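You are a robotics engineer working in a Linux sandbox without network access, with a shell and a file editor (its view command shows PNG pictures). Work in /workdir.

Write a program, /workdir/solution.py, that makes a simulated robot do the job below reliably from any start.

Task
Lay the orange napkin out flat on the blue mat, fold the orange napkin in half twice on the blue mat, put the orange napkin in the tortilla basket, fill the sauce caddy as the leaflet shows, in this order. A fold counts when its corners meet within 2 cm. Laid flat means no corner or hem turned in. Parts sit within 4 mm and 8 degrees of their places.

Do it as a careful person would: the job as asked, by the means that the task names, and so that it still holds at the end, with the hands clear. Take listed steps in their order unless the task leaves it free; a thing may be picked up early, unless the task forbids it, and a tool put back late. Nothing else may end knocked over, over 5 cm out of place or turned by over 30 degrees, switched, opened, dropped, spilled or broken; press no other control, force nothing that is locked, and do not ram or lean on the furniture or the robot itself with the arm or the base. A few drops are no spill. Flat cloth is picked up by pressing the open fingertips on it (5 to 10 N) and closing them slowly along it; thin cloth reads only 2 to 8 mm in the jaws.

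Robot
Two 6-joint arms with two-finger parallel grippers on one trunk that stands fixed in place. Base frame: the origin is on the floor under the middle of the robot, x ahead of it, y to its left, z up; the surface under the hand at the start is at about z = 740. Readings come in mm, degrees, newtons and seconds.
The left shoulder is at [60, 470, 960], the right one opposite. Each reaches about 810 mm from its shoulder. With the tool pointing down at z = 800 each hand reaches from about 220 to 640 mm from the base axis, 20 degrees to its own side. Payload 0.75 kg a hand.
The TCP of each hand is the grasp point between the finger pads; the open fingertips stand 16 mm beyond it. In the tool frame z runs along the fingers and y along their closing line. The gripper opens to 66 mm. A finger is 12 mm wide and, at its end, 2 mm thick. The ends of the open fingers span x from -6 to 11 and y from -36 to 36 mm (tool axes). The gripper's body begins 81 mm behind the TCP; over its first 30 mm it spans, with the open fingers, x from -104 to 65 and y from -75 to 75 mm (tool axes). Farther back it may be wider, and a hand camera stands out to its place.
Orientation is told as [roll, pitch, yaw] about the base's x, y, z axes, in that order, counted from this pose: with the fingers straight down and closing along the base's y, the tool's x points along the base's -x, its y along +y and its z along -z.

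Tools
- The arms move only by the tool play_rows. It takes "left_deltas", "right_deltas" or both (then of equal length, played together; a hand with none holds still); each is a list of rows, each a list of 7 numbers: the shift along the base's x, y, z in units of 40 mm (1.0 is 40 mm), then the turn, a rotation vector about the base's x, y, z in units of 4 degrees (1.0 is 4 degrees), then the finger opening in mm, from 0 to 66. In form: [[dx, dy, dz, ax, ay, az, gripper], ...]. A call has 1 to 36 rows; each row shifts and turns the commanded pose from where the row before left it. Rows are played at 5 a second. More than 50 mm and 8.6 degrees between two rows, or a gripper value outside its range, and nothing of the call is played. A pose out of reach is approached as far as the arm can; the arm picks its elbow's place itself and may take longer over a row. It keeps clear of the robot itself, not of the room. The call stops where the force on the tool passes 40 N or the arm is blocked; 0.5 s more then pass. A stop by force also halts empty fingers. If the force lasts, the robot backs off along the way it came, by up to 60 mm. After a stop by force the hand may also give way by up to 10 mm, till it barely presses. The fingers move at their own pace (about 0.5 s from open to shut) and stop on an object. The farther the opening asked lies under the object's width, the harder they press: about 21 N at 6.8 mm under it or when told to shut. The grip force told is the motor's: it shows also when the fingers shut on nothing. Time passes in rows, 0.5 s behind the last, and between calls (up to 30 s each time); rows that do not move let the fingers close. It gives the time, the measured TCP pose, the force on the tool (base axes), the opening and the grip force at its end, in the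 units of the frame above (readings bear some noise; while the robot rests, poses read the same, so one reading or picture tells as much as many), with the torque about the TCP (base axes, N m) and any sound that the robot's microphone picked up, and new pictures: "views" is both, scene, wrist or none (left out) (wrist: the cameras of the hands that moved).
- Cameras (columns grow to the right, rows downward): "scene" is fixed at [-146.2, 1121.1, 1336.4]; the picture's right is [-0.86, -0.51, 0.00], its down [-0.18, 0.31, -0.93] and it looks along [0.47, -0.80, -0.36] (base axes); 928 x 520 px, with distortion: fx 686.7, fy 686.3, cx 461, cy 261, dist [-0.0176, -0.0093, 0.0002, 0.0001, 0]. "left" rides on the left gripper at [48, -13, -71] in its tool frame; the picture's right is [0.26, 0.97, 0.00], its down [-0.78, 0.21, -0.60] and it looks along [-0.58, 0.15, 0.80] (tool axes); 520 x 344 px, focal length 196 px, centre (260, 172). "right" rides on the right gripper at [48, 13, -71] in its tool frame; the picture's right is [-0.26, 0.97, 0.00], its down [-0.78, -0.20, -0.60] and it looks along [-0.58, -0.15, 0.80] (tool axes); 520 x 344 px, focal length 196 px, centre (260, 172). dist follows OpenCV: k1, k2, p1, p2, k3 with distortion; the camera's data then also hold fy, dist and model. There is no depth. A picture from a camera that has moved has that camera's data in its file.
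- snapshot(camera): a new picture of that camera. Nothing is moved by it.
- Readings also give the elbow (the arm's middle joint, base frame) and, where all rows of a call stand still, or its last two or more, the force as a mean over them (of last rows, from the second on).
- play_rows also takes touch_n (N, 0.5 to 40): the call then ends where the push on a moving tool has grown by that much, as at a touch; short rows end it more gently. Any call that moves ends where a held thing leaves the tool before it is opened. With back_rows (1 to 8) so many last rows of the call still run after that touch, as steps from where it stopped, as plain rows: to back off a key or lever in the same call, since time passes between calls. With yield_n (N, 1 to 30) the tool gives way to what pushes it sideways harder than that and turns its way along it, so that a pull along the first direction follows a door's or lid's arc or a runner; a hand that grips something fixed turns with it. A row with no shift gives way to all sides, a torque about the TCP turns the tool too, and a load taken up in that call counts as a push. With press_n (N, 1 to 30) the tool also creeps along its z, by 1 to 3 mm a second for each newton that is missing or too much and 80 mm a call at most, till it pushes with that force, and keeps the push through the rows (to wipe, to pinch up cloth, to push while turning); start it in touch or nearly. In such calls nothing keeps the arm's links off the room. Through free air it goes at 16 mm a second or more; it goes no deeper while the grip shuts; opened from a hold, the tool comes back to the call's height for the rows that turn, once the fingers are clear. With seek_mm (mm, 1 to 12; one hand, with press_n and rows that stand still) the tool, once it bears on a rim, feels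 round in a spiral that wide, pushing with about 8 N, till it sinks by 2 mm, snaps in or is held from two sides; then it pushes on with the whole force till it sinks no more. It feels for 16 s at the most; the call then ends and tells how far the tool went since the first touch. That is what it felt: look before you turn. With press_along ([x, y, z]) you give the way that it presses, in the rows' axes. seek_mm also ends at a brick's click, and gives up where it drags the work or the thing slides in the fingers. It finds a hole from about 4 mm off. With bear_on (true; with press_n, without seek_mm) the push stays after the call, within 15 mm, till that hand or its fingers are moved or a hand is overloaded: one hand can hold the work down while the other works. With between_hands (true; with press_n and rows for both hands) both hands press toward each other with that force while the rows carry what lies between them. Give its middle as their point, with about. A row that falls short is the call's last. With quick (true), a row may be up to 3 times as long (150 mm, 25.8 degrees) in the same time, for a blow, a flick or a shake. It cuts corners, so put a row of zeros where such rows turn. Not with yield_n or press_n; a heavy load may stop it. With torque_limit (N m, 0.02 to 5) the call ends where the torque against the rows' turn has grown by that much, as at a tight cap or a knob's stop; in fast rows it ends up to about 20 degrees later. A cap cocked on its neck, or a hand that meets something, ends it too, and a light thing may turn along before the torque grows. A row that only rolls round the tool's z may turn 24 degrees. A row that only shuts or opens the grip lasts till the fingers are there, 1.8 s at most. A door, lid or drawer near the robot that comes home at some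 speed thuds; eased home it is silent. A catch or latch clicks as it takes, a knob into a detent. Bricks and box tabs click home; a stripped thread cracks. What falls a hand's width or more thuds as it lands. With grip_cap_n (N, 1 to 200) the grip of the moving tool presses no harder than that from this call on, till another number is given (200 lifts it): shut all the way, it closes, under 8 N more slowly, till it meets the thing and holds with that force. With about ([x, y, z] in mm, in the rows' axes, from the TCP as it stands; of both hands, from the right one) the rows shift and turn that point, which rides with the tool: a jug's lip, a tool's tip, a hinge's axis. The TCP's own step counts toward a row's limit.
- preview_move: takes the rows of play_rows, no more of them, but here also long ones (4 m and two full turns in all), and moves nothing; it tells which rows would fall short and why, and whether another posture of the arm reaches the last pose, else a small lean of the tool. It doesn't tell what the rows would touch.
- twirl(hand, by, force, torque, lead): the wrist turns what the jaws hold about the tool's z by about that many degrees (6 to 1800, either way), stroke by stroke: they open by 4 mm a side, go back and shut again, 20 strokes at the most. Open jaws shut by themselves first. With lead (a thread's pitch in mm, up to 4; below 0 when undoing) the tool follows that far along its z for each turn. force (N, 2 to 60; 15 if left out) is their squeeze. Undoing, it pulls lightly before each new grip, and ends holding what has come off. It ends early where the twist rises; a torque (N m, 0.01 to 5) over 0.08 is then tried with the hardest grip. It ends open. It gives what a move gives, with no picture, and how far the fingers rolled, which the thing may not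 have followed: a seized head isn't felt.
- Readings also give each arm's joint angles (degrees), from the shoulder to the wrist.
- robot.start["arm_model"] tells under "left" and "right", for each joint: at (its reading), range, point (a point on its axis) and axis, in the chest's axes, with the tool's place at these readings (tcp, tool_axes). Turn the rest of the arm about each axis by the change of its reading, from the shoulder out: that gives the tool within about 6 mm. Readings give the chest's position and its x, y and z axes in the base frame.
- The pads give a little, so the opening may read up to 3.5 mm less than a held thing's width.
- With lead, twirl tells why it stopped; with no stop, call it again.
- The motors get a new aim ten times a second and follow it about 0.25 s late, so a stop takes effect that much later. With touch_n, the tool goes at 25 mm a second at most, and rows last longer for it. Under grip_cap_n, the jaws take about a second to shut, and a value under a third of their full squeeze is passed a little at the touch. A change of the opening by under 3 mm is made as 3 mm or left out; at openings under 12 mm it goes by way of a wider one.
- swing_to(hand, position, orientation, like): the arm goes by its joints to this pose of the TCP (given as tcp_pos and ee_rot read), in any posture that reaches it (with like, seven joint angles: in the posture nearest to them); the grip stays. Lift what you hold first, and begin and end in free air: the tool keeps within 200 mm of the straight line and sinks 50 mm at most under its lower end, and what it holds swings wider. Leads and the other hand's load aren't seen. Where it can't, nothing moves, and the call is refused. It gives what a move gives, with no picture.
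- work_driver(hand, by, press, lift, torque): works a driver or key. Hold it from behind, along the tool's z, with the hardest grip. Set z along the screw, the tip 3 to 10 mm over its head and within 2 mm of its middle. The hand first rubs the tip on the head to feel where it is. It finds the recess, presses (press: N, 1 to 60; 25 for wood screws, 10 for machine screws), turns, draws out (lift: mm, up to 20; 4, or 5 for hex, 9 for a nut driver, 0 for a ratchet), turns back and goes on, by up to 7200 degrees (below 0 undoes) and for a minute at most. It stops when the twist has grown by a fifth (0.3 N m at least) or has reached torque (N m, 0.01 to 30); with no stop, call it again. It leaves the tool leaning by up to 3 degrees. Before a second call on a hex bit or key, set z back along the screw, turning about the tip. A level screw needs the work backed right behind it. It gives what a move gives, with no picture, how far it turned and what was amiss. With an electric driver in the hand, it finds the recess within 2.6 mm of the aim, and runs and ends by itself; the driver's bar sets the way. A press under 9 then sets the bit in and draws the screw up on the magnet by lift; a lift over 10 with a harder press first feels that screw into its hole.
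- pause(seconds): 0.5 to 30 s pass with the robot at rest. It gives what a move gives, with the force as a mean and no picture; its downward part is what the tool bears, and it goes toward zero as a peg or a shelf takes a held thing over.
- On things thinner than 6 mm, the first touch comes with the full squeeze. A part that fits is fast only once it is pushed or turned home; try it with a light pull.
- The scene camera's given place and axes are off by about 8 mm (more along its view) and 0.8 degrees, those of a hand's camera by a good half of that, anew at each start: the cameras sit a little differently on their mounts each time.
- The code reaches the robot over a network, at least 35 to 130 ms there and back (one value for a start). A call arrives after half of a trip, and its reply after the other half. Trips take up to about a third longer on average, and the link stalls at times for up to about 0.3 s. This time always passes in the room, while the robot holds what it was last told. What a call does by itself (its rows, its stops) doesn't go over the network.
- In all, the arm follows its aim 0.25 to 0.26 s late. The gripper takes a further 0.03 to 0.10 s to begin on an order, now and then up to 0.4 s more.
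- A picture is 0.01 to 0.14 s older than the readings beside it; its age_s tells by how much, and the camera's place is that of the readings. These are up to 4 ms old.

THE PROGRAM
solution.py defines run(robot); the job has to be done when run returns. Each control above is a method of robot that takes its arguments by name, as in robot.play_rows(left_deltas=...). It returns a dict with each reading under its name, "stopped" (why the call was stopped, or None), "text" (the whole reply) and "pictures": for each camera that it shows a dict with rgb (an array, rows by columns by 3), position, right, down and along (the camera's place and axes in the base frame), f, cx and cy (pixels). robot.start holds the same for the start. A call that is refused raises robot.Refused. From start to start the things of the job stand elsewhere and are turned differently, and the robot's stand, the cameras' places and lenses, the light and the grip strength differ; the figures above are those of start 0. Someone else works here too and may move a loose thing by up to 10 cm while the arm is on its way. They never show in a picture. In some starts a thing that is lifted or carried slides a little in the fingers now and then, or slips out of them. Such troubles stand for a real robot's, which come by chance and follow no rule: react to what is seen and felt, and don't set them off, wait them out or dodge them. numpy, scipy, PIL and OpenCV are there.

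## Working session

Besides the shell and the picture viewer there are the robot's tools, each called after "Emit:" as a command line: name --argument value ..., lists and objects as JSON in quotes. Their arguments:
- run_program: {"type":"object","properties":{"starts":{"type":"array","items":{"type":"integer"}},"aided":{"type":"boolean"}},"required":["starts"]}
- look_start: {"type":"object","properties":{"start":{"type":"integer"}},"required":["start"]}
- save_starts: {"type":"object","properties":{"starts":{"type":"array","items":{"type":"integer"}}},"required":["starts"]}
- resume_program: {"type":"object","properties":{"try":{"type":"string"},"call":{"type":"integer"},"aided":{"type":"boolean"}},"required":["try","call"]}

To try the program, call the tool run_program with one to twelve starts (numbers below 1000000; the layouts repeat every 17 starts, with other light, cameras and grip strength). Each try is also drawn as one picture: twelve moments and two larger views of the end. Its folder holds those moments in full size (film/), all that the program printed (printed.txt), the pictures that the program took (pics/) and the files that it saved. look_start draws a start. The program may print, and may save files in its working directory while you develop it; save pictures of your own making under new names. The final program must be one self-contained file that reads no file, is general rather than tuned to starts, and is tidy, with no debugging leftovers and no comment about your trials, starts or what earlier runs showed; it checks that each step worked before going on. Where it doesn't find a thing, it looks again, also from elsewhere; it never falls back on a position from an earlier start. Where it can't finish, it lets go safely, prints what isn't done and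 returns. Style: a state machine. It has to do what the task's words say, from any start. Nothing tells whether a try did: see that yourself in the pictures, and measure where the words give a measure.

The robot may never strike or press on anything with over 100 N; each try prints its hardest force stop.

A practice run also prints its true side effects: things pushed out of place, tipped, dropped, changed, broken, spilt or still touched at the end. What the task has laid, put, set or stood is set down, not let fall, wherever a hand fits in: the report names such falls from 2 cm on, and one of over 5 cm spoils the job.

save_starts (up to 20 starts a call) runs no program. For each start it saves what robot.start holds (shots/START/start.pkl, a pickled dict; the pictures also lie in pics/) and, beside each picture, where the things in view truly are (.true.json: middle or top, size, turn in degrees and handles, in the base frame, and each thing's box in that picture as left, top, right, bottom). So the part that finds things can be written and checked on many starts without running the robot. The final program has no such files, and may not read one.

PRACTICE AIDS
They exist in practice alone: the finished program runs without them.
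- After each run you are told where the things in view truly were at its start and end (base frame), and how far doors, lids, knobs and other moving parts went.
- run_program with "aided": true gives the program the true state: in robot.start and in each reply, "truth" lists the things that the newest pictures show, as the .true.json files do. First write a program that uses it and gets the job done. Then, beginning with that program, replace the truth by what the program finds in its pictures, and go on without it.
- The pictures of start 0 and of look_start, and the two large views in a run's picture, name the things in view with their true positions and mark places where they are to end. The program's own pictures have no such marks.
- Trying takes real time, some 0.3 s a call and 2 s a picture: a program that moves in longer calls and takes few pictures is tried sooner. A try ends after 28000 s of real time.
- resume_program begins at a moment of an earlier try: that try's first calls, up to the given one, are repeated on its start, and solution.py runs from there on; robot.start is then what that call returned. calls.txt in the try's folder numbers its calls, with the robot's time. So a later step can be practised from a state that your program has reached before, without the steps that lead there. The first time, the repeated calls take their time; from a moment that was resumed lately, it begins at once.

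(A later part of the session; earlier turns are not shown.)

```bash
cd /workdir; cat src/c_*.py src/d_*.py
```

```text
# ---------------------------------------------------------------- both arms

def pose(tip=None, axes=None, grip=None, pace=45.0):
    """A waypoint of the fingertips; what is left out stays. `pace` is in mm a row."""
    return tip, axes, grip, pace


def apart(first, second):
    """The least distance between two sets of balls."""
    return (norm(first[0][:, None] - second[0]) - first[1][:, None] - second[1]).min()


def in_step(ways):
    """The hands' ways as lists of equal length."""
    ways = {side: way if isinstance(way, list) else [way] for side, way in ways.items()}
    count = max(map(len, ways.values()))
    return {side: way + [pose()] * (count - len(way)) for side, way in ways.items()}


class Leg:
    """A straight move between two readings; the wrist rolls the way that its range allows."""

    def __init__(self, arm, here, there, grip, pace):
        self.start, self.shift, self.grip = here[0], there[1] - here[1], grip
        self.roll = np.array([0, 0, arm.roll_sign * (there[2][5] - here[2][5])])
        self.swing = turn_of(there[0] @ turn(-self.roll) @ here[0].T)
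        turning = max(norm(turn_of(self.axes(u + 0.01) @ self.axes(u).T)) for u in (0, 0.5, 1))
        self.rows = max(norm(self.shift) / pace, 100 * turning / 8.4, 1)

    def axes(self, share):
        return turn(self.swing * share) @ self.start @ turn(self.roll * share)

    def played(self, shares):
        return [[*self.shift * (b - a) / 40, *turn_of(self.axes(b) @ self.axes(a).T) / 4, self.grip]
                for a, b in zip(shares, shares[1:])]


class Rig:
    """Moves the arms to true poses and takes pictures."""

    def __init__(self, robot):
        self.robot = robot
        self.arms = {side: Arm(side, robot.start) for side in HANDS}
        self.reply = robot.start
        self.stopped = None
        self.patience = 3

    def tip(self, side):
        return self.arms[side].pose()[1]

    def axes(self, side):
        return self.arms[side].pose()[0]

    def play(self, rows, **options):
        """Play rows in as many calls as they need; gives the number of a row that fell short."""
        total, press = len(next(iter(rows.values()))), options.get("press_n")
        for first in range(0, total, 36):
            parts = {side: np.array(r[first:first + 36], float) for side, r in rows.items()}
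            led = {side + "_deltas": self.arms[side].leading(part, press).tolist()
                   for side, part in parts.items()}
            self.reply = self.robot.play_rows(**led, **options)
            self.stopped = self.reply["stopped"]
            for side, arm in self.arms.items():
                if side in parts:
                    arm.follow(self.reply, parts[side], press)
                else:
                    arm.note(self.reply)
            short = re.search(r"out of reach.*?row (\d+)", self.reply["text"])
            if self.stopped or short:
                return first + int(short.group(1)) if short and not self.stopped else None
        return None

    def move(self, ways, rest=0, **options):
        """Go through each hand's waypoints, the hands keeping step; true unless stopped."""
        ways = in_step(ways)
        count = len(next(iter(ways.values())))
        legs = {side: self.legs(self.arms[side], way) for side, way in ways.items()}
        rows, ends = {side: [] for side in ways}, []
        for number in range(count):
            steps = int(np.ceil(max(legs[side][number].rows for side in ways)))
            shares = np.linspace(0, 1, steps + 1)
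            if number == count - 1 and max(norm(legs[s][number].shift) for s in ways) > 13 * steps:
                shares = np.insert(shares, -1, 1 - 0.32 / steps)
            for side in ways:
                rows[side] += legs[side][number].played(shares)
            ends.append(len(rows[side]))
        for side in ways:
            rows[side] += [[0] * 6 + [rows[side][-1][6]]] * rest
        short = self.play(rows, **options)
        # A row that falls short ends its call: go on from there, but not for ever.
        if short and short < ends[-1] and self.patience > 0:
            self.patience -= 1
            done = np.searchsorted(ends, short, side="right")
            self.move({side: way[done:] for side, way in ways.items()}, rest, **options)
            self.patience += 1
        return not self.stopped

    @staticmethod
    def legs(arm, way):
        (axes, tip), grip = arm.pose(), arm.grip
        here, legs = (arm.read_axes, arm.read_tcp, arm.joints), []
        for new_tip, new_axes, new_grip, pace in way:
            grip = grip if new_grip is None else new_grip
            there = here
            if new_tip is not None or new_axes is not None:
                tip = tip if new_tip is None else np.asarray(new_tip, float)
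                axes = axes if new_axes is None else new_axes
                there = arm.reading_for(arm.leaned(tip, axes), tip, here[2])
            legs.append(Leg(arm, here, there, grip, pace))
            here = there
        return legs

    def settle(self, goals, within=2.0, tries=2):
        """Take up what the soft joints left of a move; goals are (tip, axes) for each hand."""
        for _ in range(tries):
            off = {s: pose(*goal, pace=6) for s, goal in goals.items()
                   if norm(goal[0] - self.tip(s)) > within}
            if not off:
                break
            self.move(off)

    def picture(self, side):
        """A new picture of a hand's camera, with the readings."""
        return self.arms[side].raw(self.robot.snapshot(camera=side)["pictures"][side])

    def view(self, side):
        return self.arms[side].view(self.picture(side))

    def closest(self, *turns):
        """How close the arms come to each other over these moves."""
        poses, least = {side: arm.pose() for side, arm in self.arms.items()}, np.inf
        for ways in map(in_step, turns):
            for stops in zip(*ways.values()):
                goals = dict(poses)
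                for side, (tip, axes, _, _) in zip(ways, stops):
                    tip = poses[side][1] if tip is None else np.asarray(tip)
                    goals[side] = self.arms[side].leaned(tip, poses[side][0] if axes is None else axes), tip
                for share in np.linspace(0.2, 1, 5):
                    least = min(least, apart(*(self.arms[side].balls(
                        turn(share * turn_of(goals[side][0] @ axes.T)) @ axes,
                        tip + share * (goals[side][1] - tip)) for side, (axes, tip) in poses.items())))
                poses = goals
        return least

    def travel(self, ways, **options):
        """Move through free air: both hands at once, or in turn if they would come too close."""
        plans = [[ways]]
        if len(ways) == 2:
            plans += [[{side: ways[side]} for side in order] for order in (HANDS, HANDS[::-1])]
        turns = max(plans, key=lambda plan: min(self.closest(*plan) + 8 * (len(plan) == 1), 40))
        return all([self.move(ways, **options) for ways in turns])

    def look(self, ways):
        """Move, come to rest and give the views of the hands that moved."""
        self.travel(ways, rest=2)
        return [self.view(side) for side in ways]


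# Left-hand poses (x, y, z, heading, tilt) for the calibration; the right hand mirrors them.
SURVEY = {
    "left": [(330, 150, 960, -45, -10), (400, 140, 890, -92, 0), (400, 110, 880, -52, 28),
             (290, 150, 830, -48, 10), (300, 110, 1030, -5, -15), (520, 200, 960, -100, 5)],
    "right": [(330, -200, 960, 45, -10), (400, -200, 900, 92, 0), (400, -170, 900, 52, 28),
              (300, -170, 900, 40, 5), (300, -150, 1030, 5, -15), (540, -420, 980, 110, 15)]}


def survey(rig, lift=0.0):
    """Photograph the mat from several postures and calibrate the arms; gives the mat's place."""
    raws = {side: [] for side in HANDS}
    for stops in zip(*(SURVEY[side] for side in HANDS)):
        rig.move({side: pose([x, y, z + lift], tool(heading, tilt), OPEN)
                  for side, (x, y, z, heading, tilt) in zip(HANDS, stops)}, rest=2)
        for side in HANDS:
            raws[side].append(rig.picture(side))
    for arm in rig.arms.values():
        arm.errors = np.zeros(15)
    mat, miss = calibrate(rig.arms, raws)
    return mat if miss < 1.0 else None


# ---------------------------------------------------------------- keeping clear

LEAFLET_WIDTH, LEAFLET_TOP, LEAFLET_SLOPE = 440.0, 1010.0, 0.33


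class Room:
    """What stands round the mat, and hand poses that keep clear of it."""

    def __init__(self, arms, mat):
        self.arms, self.mat = arms, mat
        self.leaflet = mat[:2] + [MAT_HALF[0] + 5, -LEAFLET_WIDTH / 2], along(90)
        self.posts = {}    # for each thing, rows of x, y, radius and top that cover it

    def gap(self, balls, but=None):
        """The least distance from these balls to the things on the table and to the leaflet."""
        centres, radii = balls
        end, direction = self.leaflet
        beside, before = ((centres[:, :2] - end) @ np.c_[direction, across(direction)]).T
        height = centres[:, 2]
        gaps = np.max([0.95 * (before + LEAFLET_SLOPE * (height - TABLE_Z)), height - LEAFLET_TOP,
                       -beside - 20, beside - LEAFLET_WIDTH], 0)
        posts = np.vstack([rows for name, rows in self.posts.items() if name != but] + [np.zeros((1, 4))])
        beside = np.maximum(norm(centres[:, None, :2] - posts[:, :2]) - posts[:, 2], 0)
        above = np.maximum(height[:, None] - posts[:, 3], 0)
        return (np.minimum(gaps, np.hypot(beside, above).min(1)) - radii).min()

    def astride(self, side, point, tilt, opening, name):
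        """The best (cost, heading) for tilted fingers on both sides of an upright thing."""
        arm, best = self.arms[side], (np.inf, 0.0)
        outward = arm.outward(point)
        for heading in outward + np.arange(-140, 141, 10.0):
            axes = tool(heading, tilt)
            tip = point + 12 * axes[:, 2]
            if max(arm.overreach(axes, tip), arm.overreach(axes, tip + 45 * UP)) < -4:
                balls = arm.balls(axes, tip, opening)
                gap = self.gap(balls, but=name)
                bend = np.degrees(np.arccos(unit(balls[0][-8] - balls[0][-1]) @ axes[:, 2]))
                cost = (max(20 - gap, 0) / 6) ** 2 + ((heading - outward) / 70) ** 2
                cost += (max(35 - bend, 0) / 10) ** 2 + (max(bend - 105, 0) / 5) ** 2
                best = min(best, (cost if gap > -2 else np.inf, heading))
        return best

    def stances(self, side, tip, heading, opening, strict=25.0, cant=np.eye(3)):
        """Poses with level fingertips at that point, best first: (cost, heading, axes, balls)."""
        arm, found = self.arms[side], []
        outward = arm.outward(tip)
        turns = np.arange(-100, 101, 10.0)
        for own in heading + 180 * np.round((outward - heading) / 180) + turns:
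            for tilt in np.arange(-24, 43, 6.0) if abs(own - outward) <= 100 else ():
                axes = cant @ tool(own, tilt)
                if arm.overreach(axes, tip) <= 0:
                    balls = arm.balls(axes, tip, opening)
                    gap = self.gap(balls)
                    if gap > 8:
                        cost = (wrap(own - heading, 180) / strict) ** 2 + (tilt / 30) ** 2
                        cost += ((own - outward) / 150) ** 2 + (max(25 - gap, 0) / 12) ** 2
                        found.append((cost, own, axes, balls))
        return sorted(found, key=lambda stance: stance[0])

    def together(self, choices):
        """The cheapest stances of one or two hands that leave room between them, or None."""
        if len(choices) == 1:
            return next(({side: found[0]} for side, found in choices.items() if found), None)
        pairs = sorted(itertools.product(choices["left"][:60], choices["right"][:60]),
                       key=lambda pair: pair[0][0] + pair[1][0])
        return next((dict(zip(HANDS, pair)) for pair in pairs[:1500]
                     if apart(pair[0][3], pair[1][3]) > 25), None)

    def carrying(self, tips, headings):
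        """Tool axes for shut hands at these points, near the given headings and well clear."""
        best = -np.inf, None
        for share, lean in itertools.product((1, 0.6, 0.3, 0), (0, 12, 24, 36, -12)):
            axes, balls = {}, []
            for side, tip in tips.items():
                arm = self.arms[side]
                outward = arm.outward(tip)
                heading = outward + share * np.clip(wrap(headings[side] - outward), -115, 115)
                axes[side] = arm.leaned(tip, tool(heading), lean)
                balls.append(arm.balls(axes[side], tip, 30))
            gap = min([self.gap(b) for b in balls] + [apart(*balls) - 15] * (len(balls) - 1)
                      if len(balls) > 1 else [self.gap(balls[0])])
            if gap > 12:
                return axes
            best = max(best, (gap, axes), key=lambda entry: entry[0])
        return best[1]
```

```bash
cd /workdir; cat src/e_*.py src/f_*.py
```

```text
# ---------------------------------------------------------------- the napkin as it lies

SIZE = 300.0              # of the napkin
CELL = 2.0                # size of a cell of the top view
PITCH = 40.0              # of the pale stripes
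MARGINS = (23.0, 35.0)    # from a hem to the middle of the first pale stripe


class Sheet:
    """The napkin seen from above: its outline, and which parts of that are true hems."""

    def __init__(self, views, centre, half=280.0, z=MAT_Z + 1.5):
        steps = np.arange(-half, half + 1, CELL)
        self.origin = np.asarray(centre[:2]) - half
        grid = np.stack(np.meshgrid(steps + centre[0], steps + centre[1], [z]), -1)[:, :, 0]
        warmth, pale, straw, weight = [], [], [], []
        for view in views:
            pixels = view.project(grid)
            image = balanced(view)
            red, green, blue = (sample(image[..., c], pixels) + 3 for c in range(3))
            sharpness = norm(view.project(grid + [1, 0, 0]) - pixels) * norm(
                view.project(grid + [0, 1, 0]) - pixels)
            weight.append(view.sees(pixels) * (red + green + blue > 110) * sharpness ** 2)
            warmth.append(np.minimum((red - blue) / (red + blue) + 0.12,
                                     (red - green) / (red + green) + 0.035))
            pale.append(np.minimum(green / red, 1))
            straw.append((green - blue > 0.52 * (red - blue)) & (green > 1.28 * blue) & (red > green)
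                         & (sample(view.rgb[..., 0], pixels) < 248) & (weight[-1] > 0))
        weight = np.array(weight)
        self.known = weight.sum(0) > 0
        self.pale = (weight * pale).sum(0) / (weight.sum(0) + 1e-12)
        warmth = np.where(weight > 0, warmth, 1).min(0)
        basket = cv2.morphologyEx(np.any(straw, 0).astype(np.uint8), cv2.MORPH_OPEN, np.ones((9, 9)))
        self.mask = self.largest_piece(self.known & (warmth > 0) & ~cv2.dilate(basket, np.ones((5, 5))).astype(bool))
        self.area = self.mask.sum() * CELL ** 2
        if self.area > 0:
            self.middle = self.place(np.argwhere(self.mask)[:, ::-1].mean(0))
            self.trace()

    def place(self, cells):
        return self.origin + CELL * np.asarray(cells)

    def read(self, image, points):
        return sample(image.astype(np.float32), (points - self.origin) / CELL)

    def largest_piece(self, cloth):
        """The piece with the most orange and pale in it, with its holes filled."""
        cloth = cv2.morphologyEx(cloth.astype(np.uint8), cv2.MORPH_OPEN, np.ones((2, 2)))
        count, labels = cv2.connectedComponents(cloth)
        orange = np.bincount(labels[self.pale < 0.68], minlength=count)
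        orange[0] = 0
        mask = np.zeros_like(cloth)
        if orange.max() * CELL ** 2 > 2500:
            piece = (labels == orange.argmax()).astype(np.uint8)
            cv2.drawContours(mask, cv2.findContours(piece, cv2.RETR_EXTERNAL, 1)[0], -1, 1, -1)
        return mask

    def trace(self):
        """The outline at even steps, anticlockwise; its bends, hems and tips."""
        fine = cv2.resize(cv2.GaussianBlur(self.mask * 255, (0, 0), 0.8), None, fx=2, fy=2)
        contour = max(cv2.findContours((fine > 127).astype(np.uint8), cv2.RETR_EXTERNAL, 1)[0], key=len)
        points = self.place((contour[::-1, 0] - 0.5) / 2)
        points = gaussian_filter1d(points, 1.5, axis=0, mode="wrap")
        way = np.r_[0, np.cumsum(norm(np.diff(points, axis=0)))]
        even = np.arange(0, way[-1], CELL)
        self.outline = np.column_stack([np.interp(even, way, part) for part in points.T])
        ahead = np.roll(self.outline, -12, 0) - self.outline
        behind = self.outline - np.roll(self.outline, 12, 0)
        self.bend = wrap(bearing(ahead.T) - bearing(behind.T))
        self.hem = self.find_hems()
        peaks = (self.bend == maximum_filter1d(self.bend, 21, mode="wrap")) & (self.bend > 28)
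        self.tips = np.flatnonzero(peaks)

    def find_hems(self):
        """A hem has a stripe running beside it at the right distance; a crease mostly has not."""
        tangent = np.roll(self.outline, -7, 0) - np.roll(self.outline, 7, 0)
        tangent /= norm(tangent)[:, None] + 1e-9
        inward = across(tangent.T).T
        depths = np.arange(7, 52, 2.0)
        points = (self.outline[:, None, None] + depths[:, None, None] * inward[:, None, None]
                  + np.linspace(-14, 14, 8)[:, None] * tangent[:, None, None])
        profile = np.percentile(self.read(self.pale, points), 30, axis=2)
        inside = self.read(self.mask, points).mean((1, 2)) > 0.8
        dark, light = np.percentile(self.pale[self.mask > 0], [20, 92])
        stripe = np.max([profile[:, np.abs(off) <= 2].max(1) - np.maximum(
            profile[:, (off <= -10) & (off > -26)].mean(1), profile[:, off >= 10].mean(1))
            for off in depths - np.array(MARGINS)[:, None]], 0)
        hem = inside & (stripe > 0.45 * (light - dark))
        return median_filter(hem.astype(np.uint8), 11, mode="wrap") > 0

    def hem_between(self, first, second):
        """The length of true hem on a nearly straight stretch of outline between two tips."""
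        count, length = len(self.outline), 0.0
        for a, b in ((first, second), (second, first)):
            stretch = np.arange(a, a + (b - a) % count) % count
            if len(stretch) * CELL < 1.15 * norm(self.outline[a] - self.outline[b]):
                length = max(length, self.hem[stretch].sum() * CELL)
        return length

    def cornerness(self, tip):
        """How much a tip of the outline looks like one of the napkin's own corners."""
        low, high = sorted(self.hem[(tip + way * np.arange(8, 26)) % len(self.hem)].mean()
                           for way in (-1, 1))
        square = abs(self.bend[tip] - 88) < 30
        return (0.6 * low + 0.4 * high) * square + 0.3 * min(self.bend[tip] / 90, 1.2)

    def inside(self, tip, depth):
        """The point that lies so far inside a tip of the outline, and the way in."""
        point = self.outline[tip]
        cells = self.place(np.argwhere(self.mask)[:, ::-1])
        inward = unit(cells[norm(cells - point) < 45].mean(0) - point)
        return point + depth * inward, inward

    def corners(self):
        """Where the straight sides meet: near left, near right, far right, far left."""
        axes = turn2(wrap(cv2.minAreaRect(np.float32(self.outline))[2], 90))
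        corners = []
        for signs in np.array([[-1, 1], [-1, -1], [1, -1], [1, 1]]):
            points = self.outline @ axes * signs
            corner = points[points.sum(1).argmax()].copy()
            for axis in (0, 1, 0, 1):
                back = corner[1 - axis] - points[:, 1 - axis]
                side = points[(back > 14) & (back < 60) & (points[:, axis] > corner[axis] - 45), axis]
                corner[axis] = np.median(side) if len(side) else corner[axis]
            corners.append(axes @ (corner * signs))
        return np.array(corners)

    def sides(self):
        """Lengths of the near, right, far and left side."""
        return norm(np.roll(self.corners, -1, 0) - self.corners)

    def blunt(self):
        """How far the outline stays away from each corner."""
        return norm(self.outline - self.corners[:, None]).min(1)

    def hemmed(self):
        """For each half of each side, the share that is true hem."""
        ends = np.linspace(self.corners, np.roll(self.corners, -1, 0), 22, axis=1)[:, 2:-2]
        nearest = norm(self.outline - ends[..., None, :]).argmin(-1)
        return self.hem[nearest].reshape(8, -1).mean(1)

    def share(self, point, first, second, reach=14.0):
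        """The share of cloth in the small square that these two directions span from a point."""
        steps = np.linspace(0, reach, 6)
        return self.read(self.mask, point + steps[:, None, None] * first + steps[:, None] * second).mean()

    def outer_corner(self, guess, first, second):
        """The outline's corner near a guess, or None; `first` and `second` lead into the cloth."""
        steps, corner = np.arange(-30, 31, 1.0), guess
        for normal, tangent in ((first, second), (second, first)) * 2:
            lines = corner + np.arange(10, 42, 4.0)[:, None, None] * tangent + steps[:, None] * normal
            cloth = self.read(self.mask, lines) > 0.5
            good = cloth.any(1) & ~cloth[:, 0] & (self.read(self.known, lines).min(1) > 0.5)
            if good.sum() < 4:
                return None
            corner = corner + (np.median(steps[cloth.argmax(1)][good]) - 0.5) * normal
        return corner

    def top_corner(self, guess, first, second, margins):
        """The top layer's corner near a guess, told by the stripes that run beside its two hems."""
        pale = np.where(cv2.erode(self.mask, np.ones((3, 3))) > 0, self.pale, np.median(self.pale[self.mask > 0]))
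        offsets, slopes = np.arange(-PITCH / 2, PITCH / 2, 0.5), np.arange(-0.2, 0.21, 0.02)
        run, lines = np.arange(14, 95, 4.0), []
        for normal, tangent, margin in zip((first, second), (second, first), margins):
            depth = margin + offsets[:, None, None] + slopes[:, None] * (run - 50)
            score = sum(weight * self.read(pale, guess + (depth + stripe)[..., None] * normal
                                           + run[:, None] * tangent).mean(-1)
                        for stripe, weight in ((0, 1), (PITCH, 0.6)))
            score = gaussian_filter(score, (3, 1), mode=("wrap", "nearest"))
            row, column = np.unravel_index(score.argmax(), score.shape)
            lines.append((offsets[row], slopes[column]))
        (offset_a, slope_a), (offset_b, slope_b) = lines
        depths = np.linalg.solve([[1, -slope_a], [-slope_b, 1]], [offset_a - 50 * slope_a, offset_b - 50 * slope_b])
        return guess + depths @ [first, second]

    def margins(self):
        """Of a spread napkin: how far the first stripes lie from the near, far, left and right hem."""
        near_left, near_right, far_right, far_left = self.corners
        axes = np.array([unit(far_left + far_right - near_left - near_right),
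                         unit(near_right + far_right - near_left - far_left)])
        shift = sum(axes @ (self.top_corner(corner, *axes * np.c_[signs], [np.mean(MARGINS)] * 2) - corner)
                    for corner, signs in zip(self.corners, ([1, 1], [1, -1], [-1, -1], [-1, 1])))
        (near, far), (left, right) = (MARGINS[::-1] if part > 0 else MARGINS for part in shift)
        return {"near": near, "far": far, "left": left, "right": right}

    def is_flat(self):
        return (self.area > 0.89 * SIZE ** 2 and np.abs(self.sides() - SIZE + 6).max() < 20
                and self.blunt().max() < 14 and self.hemmed().min() > 0.5)


def balanced(view):
    """The picture with the camera's colour cast taken out, judged by the green table."""
    image = view.rgb.astype(np.float32)
    table = is_table(smooth(view.rgb)) & (view.free > 0) & (image.max(2) < 250)
    if table.sum() < 2000:
        return image
    colour = np.median(image[table], 0)
    return image * TABLE_COLOUR * colour[1] / colour


TABLE_COLOUR = np.array([0.82, 1.0, 0.77], np.float32)


# ---------------------------------------------------------------- handling cloth

CREEP = 3.0          # a hand slides so far outward as it starts to press
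DROP_HEIGHT = 26.0   # a pinched hem that is let go from this height unrolls and falls flat
HELD = 0.4           # the least opening that tells of cloth in the jaws


class Grab:
    """Where and how a hand pinches cloth; `inward` leads from there into the cloth."""

    def __init__(self, point, inward, opening, heading=None, strict=35.0):
        self.point, self.inward, self.opening, self.strict = np.asarray(point), inward, opening, strict
        self.heading = bearing(inward) if heading is None else heading
        self.cant, self.by_edge, self.still = np.eye(3), False, False

    @classmethod
    def at_edge(cls, edge, inward, reach, still=True, roll=4.0):
        """One finger beside the cloth pushes its edge up against the other, `reach` inside it.

        The outer finger is rolled lower; with `still`, the inner one does not drag the cloth.
        """
        opening = reach + 11
        grab = cls(edge + (reach - opening / 2) * inward, inward, opening, bearing(inward) + 90, 8.0)
        grab.cant, grab.by_edge, grab.still = turn(roll * at(-across(inward), 0)), True, still
        return grab

    def widen(self):
        self.point, self.opening = self.point + 4 * self.inward, min(self.opening + 12, OPEN)

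    def closing(self, shares, follow=True):
        """Rows that close the fingers by these shares of their opening, in an unbroken motion."""
        way = self.inward * self.opening / 80 * (self.still and follow)
        rows = np.array([[*way * (before - share), 0, 0, 0, 0, self.opening * share]
                         for before, share in zip([shares[0], *shares], shares)])
        rows[:, 0] += 0.004 * (-1) ** np.arange(len(rows))
        return rows


class Hands:
    """Pinching, carrying and laying down cloth with one hand or both."""

    def __init__(self, rig, room):
        self.rig, self.room = rig, room
        self.headings = {}    # of the hands that hold cloth

    def tips(self):
        return {side: self.rig.tip(side) for side in self.headings}

    def survey(self):
        """Both hands rise over the mat; gives their views."""
        x, y = self.room.mat[:2]
        return self.rig.look({
            side: [self.raised(side), pose([x - 85, y + 30 + 150 * arm.sign, 1035], tool(-100 * arm.sign), OPEN)]
            for side, arm in self.rig.arms.items()})

    def raised(self, side, z=890.0):
        """A waypoint straight over the hand."""
        tip = self.rig.tip(side)
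        return pose() if tip[2] > z - 15 else pose(at(tip, z))

    def parked(self, side):
        """The way of an idle hand to where it hinders nothing."""
        sign = self.rig.arms[side].sign
        return [self.raised(side), pose([340, 330 * sign, 1010], tool(-65 * sign, 5), OPEN)]

    def approach(self, goals, grips):
        """Bring hands to just over their (tip, axes) goals, an idle one out of the way."""
        ways = {side: self.parked(side) for side in HANDS}
        for side, (tip, axes) in goals.items():
            ways[side] = [self.raised(side), pose(at(tip, 885), axes, grips[side]),
                          pose(tip + 45 * UP, axes), pose(tip + 18 * UP, pace=20)]
        self.rig.travel(ways)

    def plan(self, grabs):
        """Stances for {hand: Grab}, or None if there are none."""
        return self.room.together({
            side: self.room.stances(side, at(grab.point, MAT_Z), grab.heading, grab.opening, grab.strict,
                                    grab.cant)
            for side, grab in grabs.items()})

    def pinch(self, grabs, stances):
        """Press the open fingertips on the cloth and close them; a hand that gets none tries again."""
        rig = self.rig

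        def goal(side):
            outward = along(rig.arms[side].outward(grabs[side].point))
            return at(grabs[side].point - CREEP * outward, MAT_Z), stances[side][2]

        self.approach({side: goal(side) for side in grabs}, {side: grabs[side].opening for side in grabs})
        empty = list(grabs)
        for attempt in range(2):
            if attempt:
                for side in empty:
                    grabs[side].widen()
                rig.move({side: [pose(at(rig.tip(side), MAT_Z + 20), pace=12),
                                 pose(goal(side)[0] + 20 * UP, grip=grabs[side].opening), pose()] for side in empty})
            rig.move({side: pose(goal(side)[0] + 5 * UP, goal(side)[1], pace=7) for side in empty})
            self.squeeze({side: grabs[side] for side in empty})
            note('pinch', **{s[0]: (round(rig.arms[s].width, 1), round(grabs[s].opening), 'SE'[1 - grabs[s].still] if grabs[s].by_edge else 'N') for s in empty}, _tips={s: rig.tip(s) for s in empty})  # dev
            empty = [side for side in empty if rig.arms[side].width <= HELD]
            if not empty:
                break
        self.headings = {side: stances[side][1] for side in grabs}
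        return not empty

    def squeeze(self, grabs):
        """Close the fingers slowly while they press, and go on pressing until they bite."""
        rig, shares = self.rig, [1] * 6 + list(np.linspace(1, 0, 7)) + [0, 0]
        for attempt in range(5):
            rig.play({side: grab.closing(shares, not attempt) for side, grab in grabs.items()},
                     press_n=7, press_along=[0, 0, -1])
            if min(rig.reply[side + "_finger_force"] for side in grabs) > 14:
                break
            widest = max(rig.arms[side].width / grab.opening for side, grab in grabs.items())
            shares = list(np.arange(min(widest, 1), 0.25, -0.2)) + [0, 0, 0]

    def holding(self):
        return all(self.rig.arms[side].width > HELD for side in self.headings)

    def forget_empty(self):
        """Hands that have lost the cloth move out of the way."""
        for side in list(self.headings):
            if self.rig.arms[side].width <= HELD:
                del self.headings[side]
                self.rig.move({side: self.parked(side)})

    def carry(self, path, **options):
        """Take the held cloth through ({hand: point}, pace) waypoints; true if it is still held."""
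        ways = {side: [] for side in self.headings}
        for tips, pace in path:
            axes = self.room.carrying(tips, self.headings)
            for side in ways:
                ways[side].append(pose(tips[side], axes[side], pace=pace))
        return self.rig.move(ways, **options) and self.holding()

    def shake(self, step, times=2):
        swings = [0.5] + [-1, 1] * times
        swings[-1] = 0.5
        rows = [[*np.multiply(step, swing) / 40, 0, 0, 0, 0] for swing in swings] + [[0] * 7] * 2
        self.rig.play({side: rows for side in self.headings}, quick=True)

    def release(self, opening=60.0):
        """Open where the hands are, then draw them up."""
        if self.headings:
            self.rig.move({side: [pose(grip=opening), pose(), pose(), pose(), pose(tip + 45 * UP, pace=15)]
                           for side, tip in self.tips().items()})
        self.headings = {}

    def nudge(self, jobs):
        """Press shut fingers lightly on the top layer and draw it along; jobs are {hand: (point, shift)}."""
        rig = self.rig
        stances = self.plan({side: Grab(point, across(unit(shift)), 0, strict=90)
                             for side, (point, shift) in jobs.items()})
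        if stances is None:
            return
        goals = {side: (at(point, MAT_Z), stances[side][2]) for side, (point, _) in jobs.items()}
        self.approach(goals, dict.fromkeys(jobs, 0))
        rig.move({side: pose(tip + 8 * UP, axes, pace=7) for side, (tip, axes) in goals.items()})
        press = dict(press_n=2.5, press_along=[0, 0, -1])
        rig.play({side: [[0.004 * (-1) ** row, 0, 0, 0, 0, 0, 0] for row in range(5)] for side in jobs}, **press)
        ends = {side: rig.tip(side)[:2] + shift for side, (_, shift) in jobs.items()}
        for _ in range(4):
            rests = {side: end - rig.tip(side)[:2] for side, end in ends.items()}
            if max(map(norm, rests.values())) < 1.5:
                break
            rig.play({side: [[*rest / 160, 0, 0, 0, 0, 0]] * 4 for side, rest in rests.items()}, **press)
        rig.move({side: pose(rig.tip(side) + 45 * UP, pace=15) for side in jobs})
        note('nudged', **{s[0]: np.round(jobs[s][1]).tolist() for s in jobs})  # dev
```

```bash
cd /workdir; cat src/g_*.py
```

```text
# ---------------------------------------------------------------- spreading the napkin

class Spreader:
    """Lays the napkin out by lifting it at two tips, again and again, until these are two corners."""

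    def __init__(self, hands):
        self.hands, self.rig, self.room = hands, hands.rig, hands.room
        self.home = self.room.mat[:2] + [-25, 36]    # the middle of the spread napkin
        self.shuns = []                              # points where taking hold led nowhere

    def shunned(self, point):
        return sum(norm(point - other) < 35 for other in self.shuns[-4:])

    def well_placed(self, sheet):
        near_left, near_right, far_right, far_left = sheet.corners
        skew = bearing(far_left + far_right - near_left - near_right)
        return (abs(skew) < 12 and np.all(np.abs(sheet.corners.mean(0) - self.home) < [35, 25])
                and mat_distance(sheet.corners, self.room.mat).max() < 2)

    def take(self, grabs, stances):
        """Pinch and lift a little; lets go again unless every hand holds cloth."""
        hands = self.hands
        if hands.pinch(grabs, stances):
            self.rig.move({side: pose(tip + 25 * UP, pace=13) for side, tip in hands.tips().items()})
        if hands.holding():
            self.shuns.clear()
            return True
        note('untaken')  # dev
        self.shuns += [grab.point for side, grab in grabs.items() if self.rig.arms[side].width <= HELD]
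        self.rig.move({side: pose(at(tip, MAT_Z + 12), pace=13) for side, tip in hands.tips().items()})
        hands.release(45)
        return False

    def draw_out(self, sheet, depth=26.0):
        """Lift the napkin by one tip and draw it out across the mat; false if no tip is in reach."""
        order = sorted(sheet.tips, key=lambda tip: 70 * self.shunned(sheet.inside(tip, depth)[0])
                       - norm(sheet.outline[tip] - sheet.middle) - 80 * sheet.cornerness(tip))
        spots = [sheet.inside(tip, depth) for tip in order] + [(sheet.middle, along(0))]
        for point, inward in spots:
            for side in HANDS[::1 if point[1] > self.room.mat[1] - 20 else -1]:
                grabs = {side: Grab(point, inward, 46, strict=45)}
                stances = self.hands.plan(grabs)
                if stances:
                    note('one', side=side, xy=point)  # dev
                    if self.take(grabs, stances):
                        self.hands.carry([({side: at(self.rig.tip(side), 900)}, 45)])
                        self.trail(side)
                    return True
        return False

    def trail(self, side):
        """Let the napkin hang from one hand, then trail it onto the mat."""
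        hands, sign = self.hands, self.rig.arms[side].sign
        hands.headings[side] = -45 * sign
        first, last = self.room.mat[:2] + [-170, -90 * sign], self.room.mat[:2] + [125, 140 * sign]
        if hands.carry([({side: at(self.room.mat[:2] + [0, 150 * sign], 1170)}, 45)]):
            hands.carry([({side: at(first + share * (last - first), z)}, 42)
                         for share, z in ((0, 1170), (0.15, 1090), (0.6, 900), (1, MAT_Z + 14))])
        hands.release(50)

    def pairs(self, sheet):
        """Pairs of tips, those first that are most like two corners with a hem between them."""
        ranked = []
        for pair in itertools.combinations(sheet.tips, 2):
            span = sheet.outline[pair[0]] - sheet.outline[pair[1]]
            length, hem = norm(span), sheet.hem_between(*pair)
            if length > 150:
                score = hem + 0.4 * min(length, SIZE) - 1.5 * max(length - SIZE - 10, 0)
                score += 30 * abs(span[1]) / length - 80 * (length < 250 and sheet.area > 0.58 * SIZE ** 2)
                score += sum(100 * sheet.cornerness(tip) - 60 * self.shunned(sheet.outline[tip]) for tip in pair)
                ranked.append((-score, pair, hem))
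        return [entry[1:] for entry in sorted(ranked)[:8]]

    @staticmethod
    def grabs_for(sheet, pair, hem):
        """Ways to take two tips, one in each hand: (grabs, turn that squares them, penalty)."""
        for tips in (pair, pair[::-1]):
            left, right = sheet.outline[list(tips)]
            leftward = unit(left - right)
            swing = wrap(90 - bearing(leftward))
            if abs(swing) > 112:
                continue
            yield {side: Grab(*sheet.inside(tip, 25), 46) for side, tip in zip(HANDS, tips)}, swing, 4.0
            if hem > 0.6 * norm(left - right) and min(sheet.bend[list(tips)]) > 55:
                inward = across(leftward) * np.sign(across(leftward) @ (sheet.middle - left))
                edges = [sheet.outline[norm(sheet.outline - point + 8 * inward).argmin()]
                         for point in (left - 12 * leftward, right + 12 * leftward)]
                yield {side: Grab.at_edge(edge, inward, 27, still=False)
                       for side, edge in zip(HANDS, edges)}, swing, 0.0

    def spread(self, sheet):
        """Take two tips, let the napkin hang taut between them and lay it out; false if none will do."""
        for pair, hem in self.pairs(sheet):
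            options = []
            for grabs, swing, penalty in self.grabs_for(sheet, pair, hem):
                stances = self.hands.plan(grabs)
                if stances:
                    cost = sum(stance[0] for stance in stances.values()) + (swing / 70) ** 2 + penalty
                    options.append((cost, grabs, stances, swing))
            if options:
                _, grabs, stances, swing = min(options, key=lambda option: option[0])
                note('two', a=grabs['left'].point, b=grabs['right'].point, hem=hem, psi=swing, edge=grabs['left'].by_edge, way=1)  # dev
                if self.take(grabs, stances):
                    self.lay_out(swing, grabs["left"].by_edge)
                return True
        return False

    def lay_out(self, swing, by_edge):
        """Hang the napkin squarely in front of the robot and trail it onto the mat."""
        rig, hands = self.rig, self.hands
        tips, widest = hands.tips(), (135 if by_edge else 131)
        half = min(norm(tips["left"] - tips["right"]) / 2, widest) - 8

        def both(x, z):
            return {side: at(self.home + [x, arm.sign * half], z) for side, arm in rig.arms.items()}

        held = hands.carry([({side: at(tip, 860) for side, tip in tips.items()}, 45)])
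        for side in HANDS:
            hands.headings[side] += swing
        if held and hands.carry([(both(-100, 1110), 45)]):
            half = self.draw_taut(widest) - 2
            note('taut', span=2 * half + 4)  # dev
            if OPT['shake']:  # dev
                hands.shake([0, 0, 60])  # dev
            end = SIZE / 2 - 28
            if hands.holding() and hands.carry(
                    [(both(end - 400, 1110), 45), (both(end - 205, 932), 40), (both(end - 40, 790), 40),
                     (both(end, MAT_Z + (DROP_HEIGHT if by_edge else 18)), 20)]):
                hands.release()
                return
        self.after_slip()

    def draw_taut(self, widest):
        """The hands part until they feel the pull; gives half their distance."""
        rig = self.rig
        rig.move({side: pose(rig.tip(side) + [0, 3 * arm.sign, 0], pace=4) for side, arm in rig.arms.items()})
        rest = widest - norm(rig.tip("left") - rig.tip("right")) / 2
        if rest > 2:
            steps = int(np.ceil(rest / 5))
            rig.play({side: [[0, arm.sign * rest / steps / 40, 0, 0, 0, 0, 0]] * steps
                      for side, arm in rig.arms.items()}, touch_n=4)
        return norm(rig.tip("left") - rig.tip("right")) / 2

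    def after_slip(self):
        """Bring down what is still held."""
        hands = self.hands
        note('slip', why=self.rig.stopped)  # dev
        hands.forget_empty()
        if len(hands.headings) == 1 and hands.tips().popitem()[1][2] > MAT_Z + 110:
            self.trail(*hands.headings)
        elif hands.headings:
            hands.carry([({side: at(tip, MAT_Z + 16) for side, tip in hands.tips().items()}, 30)])
            hands.release(50)


# ---------------------------------------------------------------- folding the napkin and putting it away

class Folder:
    """Folds a spread napkin far to near, then left to right, and draws it into the basket."""

    def __init__(self, hands, flat):
        self.hands, self.rig = hands, hands.rig
        self.margins = flat.margins()
        self.left, self.right = flat.corners[:2]    # the near corners of the lowest layer

    def axes(self):
        """Directions on the napkin: away from the robot, and to the right."""
        rightward = unit(self.right - self.left)
        return across(rightward), rightward

    def pinch(self, grabs):
        """Gives the stances in which the hands hold these edges, or None with the hands free."""
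        stances = self.hands.plan(grabs)
        if stances and self.hands.pinch(grabs, stances):
            return stances
        self.hands.release(45)
        return None

    def follow(self, ways):
        """Move the held edges; if that fails, sets them down and gives false."""
        if self.rig.move(ways) and self.hands.holding():
            return True
        note('lost', why=self.rig.stopped)  # dev
        self.rig.move({side: pose(at(tip, MAT_Z + DROP_HEIGHT), pace=20) for side, tip in self.hands.tips().items()})
        self.hands.release()
        return False

    def fold_once(self, flat):
        """Both hands bring the far hem onto the near one."""
        rig, (away, rightward) = self.rig, self.axes()
        inward = {"left": rightward, "right": -rightward}
        grabs = {side: Grab.at_edge(corner + 13 * inward[side], -away, 25, roll=3
                                    , still=OPT['still1']  # dev
                                    )
                 for side, corner in zip(HANDS, flat.corners[:1:-1])}
        stances = self.pinch(grabs)
        if not stances:
            return False
        starts = {side: tip[:2] for side, tip in self.hands.tips().items()}

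        def arc(*stops):
            ways = {}
            for side, corner, far in zip(HANDS, (self.left, self.right), flat.corners[:1:-1]):
                end = corner + (starts[side] - far) @ rightward * rightward + 32 * away
                ways[side] = [pose(at(starts[side] + share * (end - starts[side]), MAT_Z + height),
                                   tool(stances[side][1]), pace=pace) for share, height, pace in stops]
            return ways

        if not self.follow(arc((0.08, 22, 14), (0.3, 78, 28), (0.58, 92, 28))):
            return False
        seen = [Sheet([rig.view(side)], corner, half=90).outer_corner(corner, away, inward[side])
                for side, corner in zip(HANDS, (self.left, self.right))]
        note('mid1', l=None if seen[0] is None else seen[0] - self.left, r=None if seen[1] is None else seen[1] - self.right)  # dev
        self.left, self.right = (old if new is None else new for old, new in zip((self.left, self.right), seen))
        ways = arc((0.85, 55, 28), (1, DROP_HEIGHT, 15))
        if not self.follow(ways):
            return False
        rig.settle({side: way[-1][:2] for side, way in ways.items()}, tries=1)
        note('over1', _tips=self.hands.tips(), _low=(self.left, self.right))  # dev
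        self.hands.release()
        return True

    def misses_once(self, halved):
        """For each hand: the top layer's corner on its side, and the way from there to the lower one."""
        (away, rightward), misses = self.axes(), {}
        for side, corner, crease, inward in zip(HANDS, (self.left, self.right), halved.corners[:1:-1],
                                                (rightward, -rightward)):
            guess = corner + 2 * ((crease - corner) @ away - HALF) * away
            top = halved.top_corner(guess, away, inward, (self.margins["far"], self.margins[side]))
            misses[side] = top, corner - top
            note('miss1', side=side[0], guess=corner - guess, miss=corner - top)  # dev
        return misses

    def square_once(self, misses):
        """Draw the top layer's corners onto the lower ones."""
        away, rightward = self.axes()
        self.hands.nudge({
            side: (top + (26 if shift @ away < 2 else 85) * away + 26 * inward, shift)
            for (side, (top, shift)), inward in zip(misses.items(), (rightward, -rightward)) if norm(shift) > 3.5})

    def fold_twice(self, halved, reach):
        """The left hand turns the left half over like a page; None if it got only one layer."""
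        rig, (away, rightward) = self.rig, self.axes()
        corner = halved.outer_corner(self.left, away, rightward)
        corner = self.left if corner is None else corner
        stances = self.pinch({"left": Grab.at_edge(corner + 18 * away, rightward, reach, roll=OPT['roll2'])})
        if not stances:
            return None
        start, middle = rig.tip("left")[:2], (self.left + self.right) / 2
        length = norm(start - middle)

        def swing(angle, radius, height, yaw):
            level = np.sqrt(radius ** 2 - height ** 2) * along(angle)
            return pose(at(middle + level @ [-rightward, away], MAT_Z + height),
                        tool(stances["left"][1] + yaw), pace=22)

        if not self.follow({"left": [swing(12, length - 14, 14, 0), swing(17, length - 28, 32, 0)]}):
            return None
        left_behind = Sheet([rig.view("left")], corner, half=120).share(corner + 3 * (away + rightward), away, rightward)
        note('mid2', behind=float(left_behind), w=rig.arms['left'].width)  # dev
        if left_behind > 0.5:
            rig.move({"left": pose(at(start, MAT_Z + 20), pace=14)})
            self.hands.release()
            return None
        beside = (start - corner) @ away - 6
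        end = pose(at(self.right + beside * away - (reach + 6) * rightward, MAT_Z + DROP_HEIGHT),
                   tool(stances["left"][1]), pace=15)
        if not self.follow({"left": [swing(40, 0.92 * length, 56, 25), swing(92, 0.98 * length, 53, 55),
                                     swing(125, length, 45, 40), swing(152, length, 35, 20), end]}):
            return False
        rig.settle({"left": end[:2]}, tries=1)
        note('over2', _tips=self.hands.tips(), _low=(self.left, self.right))  # dev
        self.hands.release()
        return True

    def miss_twice(self, folded):
        """The top layer's corner, and the way from there to the lowest one."""
        away, rightward = self.axes()
        guess = self.right + 2 * ((folded.corners[0] - self.right) @ rightward + HALF) * rightward
        top = folded.top_corner(guess, away, -rightward, (self.margins["near"], self.margins["left"]))
        note('miss2', guess=self.right - guess, miss=self.right - top, outer=folded.corners[1] - self.right)  # dev
        return top, self.right - top

    def square_twice(self, top, shift):
        away, rightward = self.axes()
        depths = [26 if shift @ inward < 2 else 80 for inward in (away, -rightward)]
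        self.hands.nudge({"right": (top + np.dot(depths, [away, -rightward]), shift)})

    def put_away(self, folded, basket):
        """Take the napkin by its spine and trail it over the rim into the basket."""
        rig, (near_left, near_right, far_right, far_left) = self.rig, folded.corners
        inward = unit(near_right + far_right - near_left - far_left)
        spine = folded.outline[norm(folded.outline - (near_left + far_left) / 2).argmin()]
        stances = self.pinch({"left": Grab.at_edge(spine, inward, OPT['reach3'], roll=6)})
        if not stances:
            return False
        start, ahead = rig.tip("left")[:2], along(90 + basket[2])
        end = basket[:2] + (HALF / 2 - OPT['reach3'] + 10) * ahead
        guides = np.array([start, start - 110 * inward, end - 170 * ahead, end])
        tail, way = start + 90 * inward, []
        for u in np.linspace(0, 1, 15)[1:]:
            point = np.dot([(1 - u) ** 3, 3 * u * (1 - u) ** 2, 3 * u * u * (1 - u), u ** 3], guides)
            pull = unit(point - tail)
            tail = point - 90 * pull
            height = np.interp(norm(end - point), [0, 25, 110, 190, 300], [20, 32, OPT['h3'], OPT['h3'], 24])
            way.append(pose(at(point, MAT_Z + height), tool(stances["left"][1] + wrap(bearing(pull) - bearing(-inward))),
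                            pace=22))
        if not self.follow({"left": way[:3]}):  # dev
            return False  # dev
        rig.picture('left'); note('mid3', w=rig.arms['left'].width); way = way[3:]  # dev
        if not self.follow({"left": way}):
            return False
        rig.picture('left'); note('over3')  # dev
        self.hands.release(50)
        return True


HALF = 146.0    # from the hems to the crease of a true fold
```

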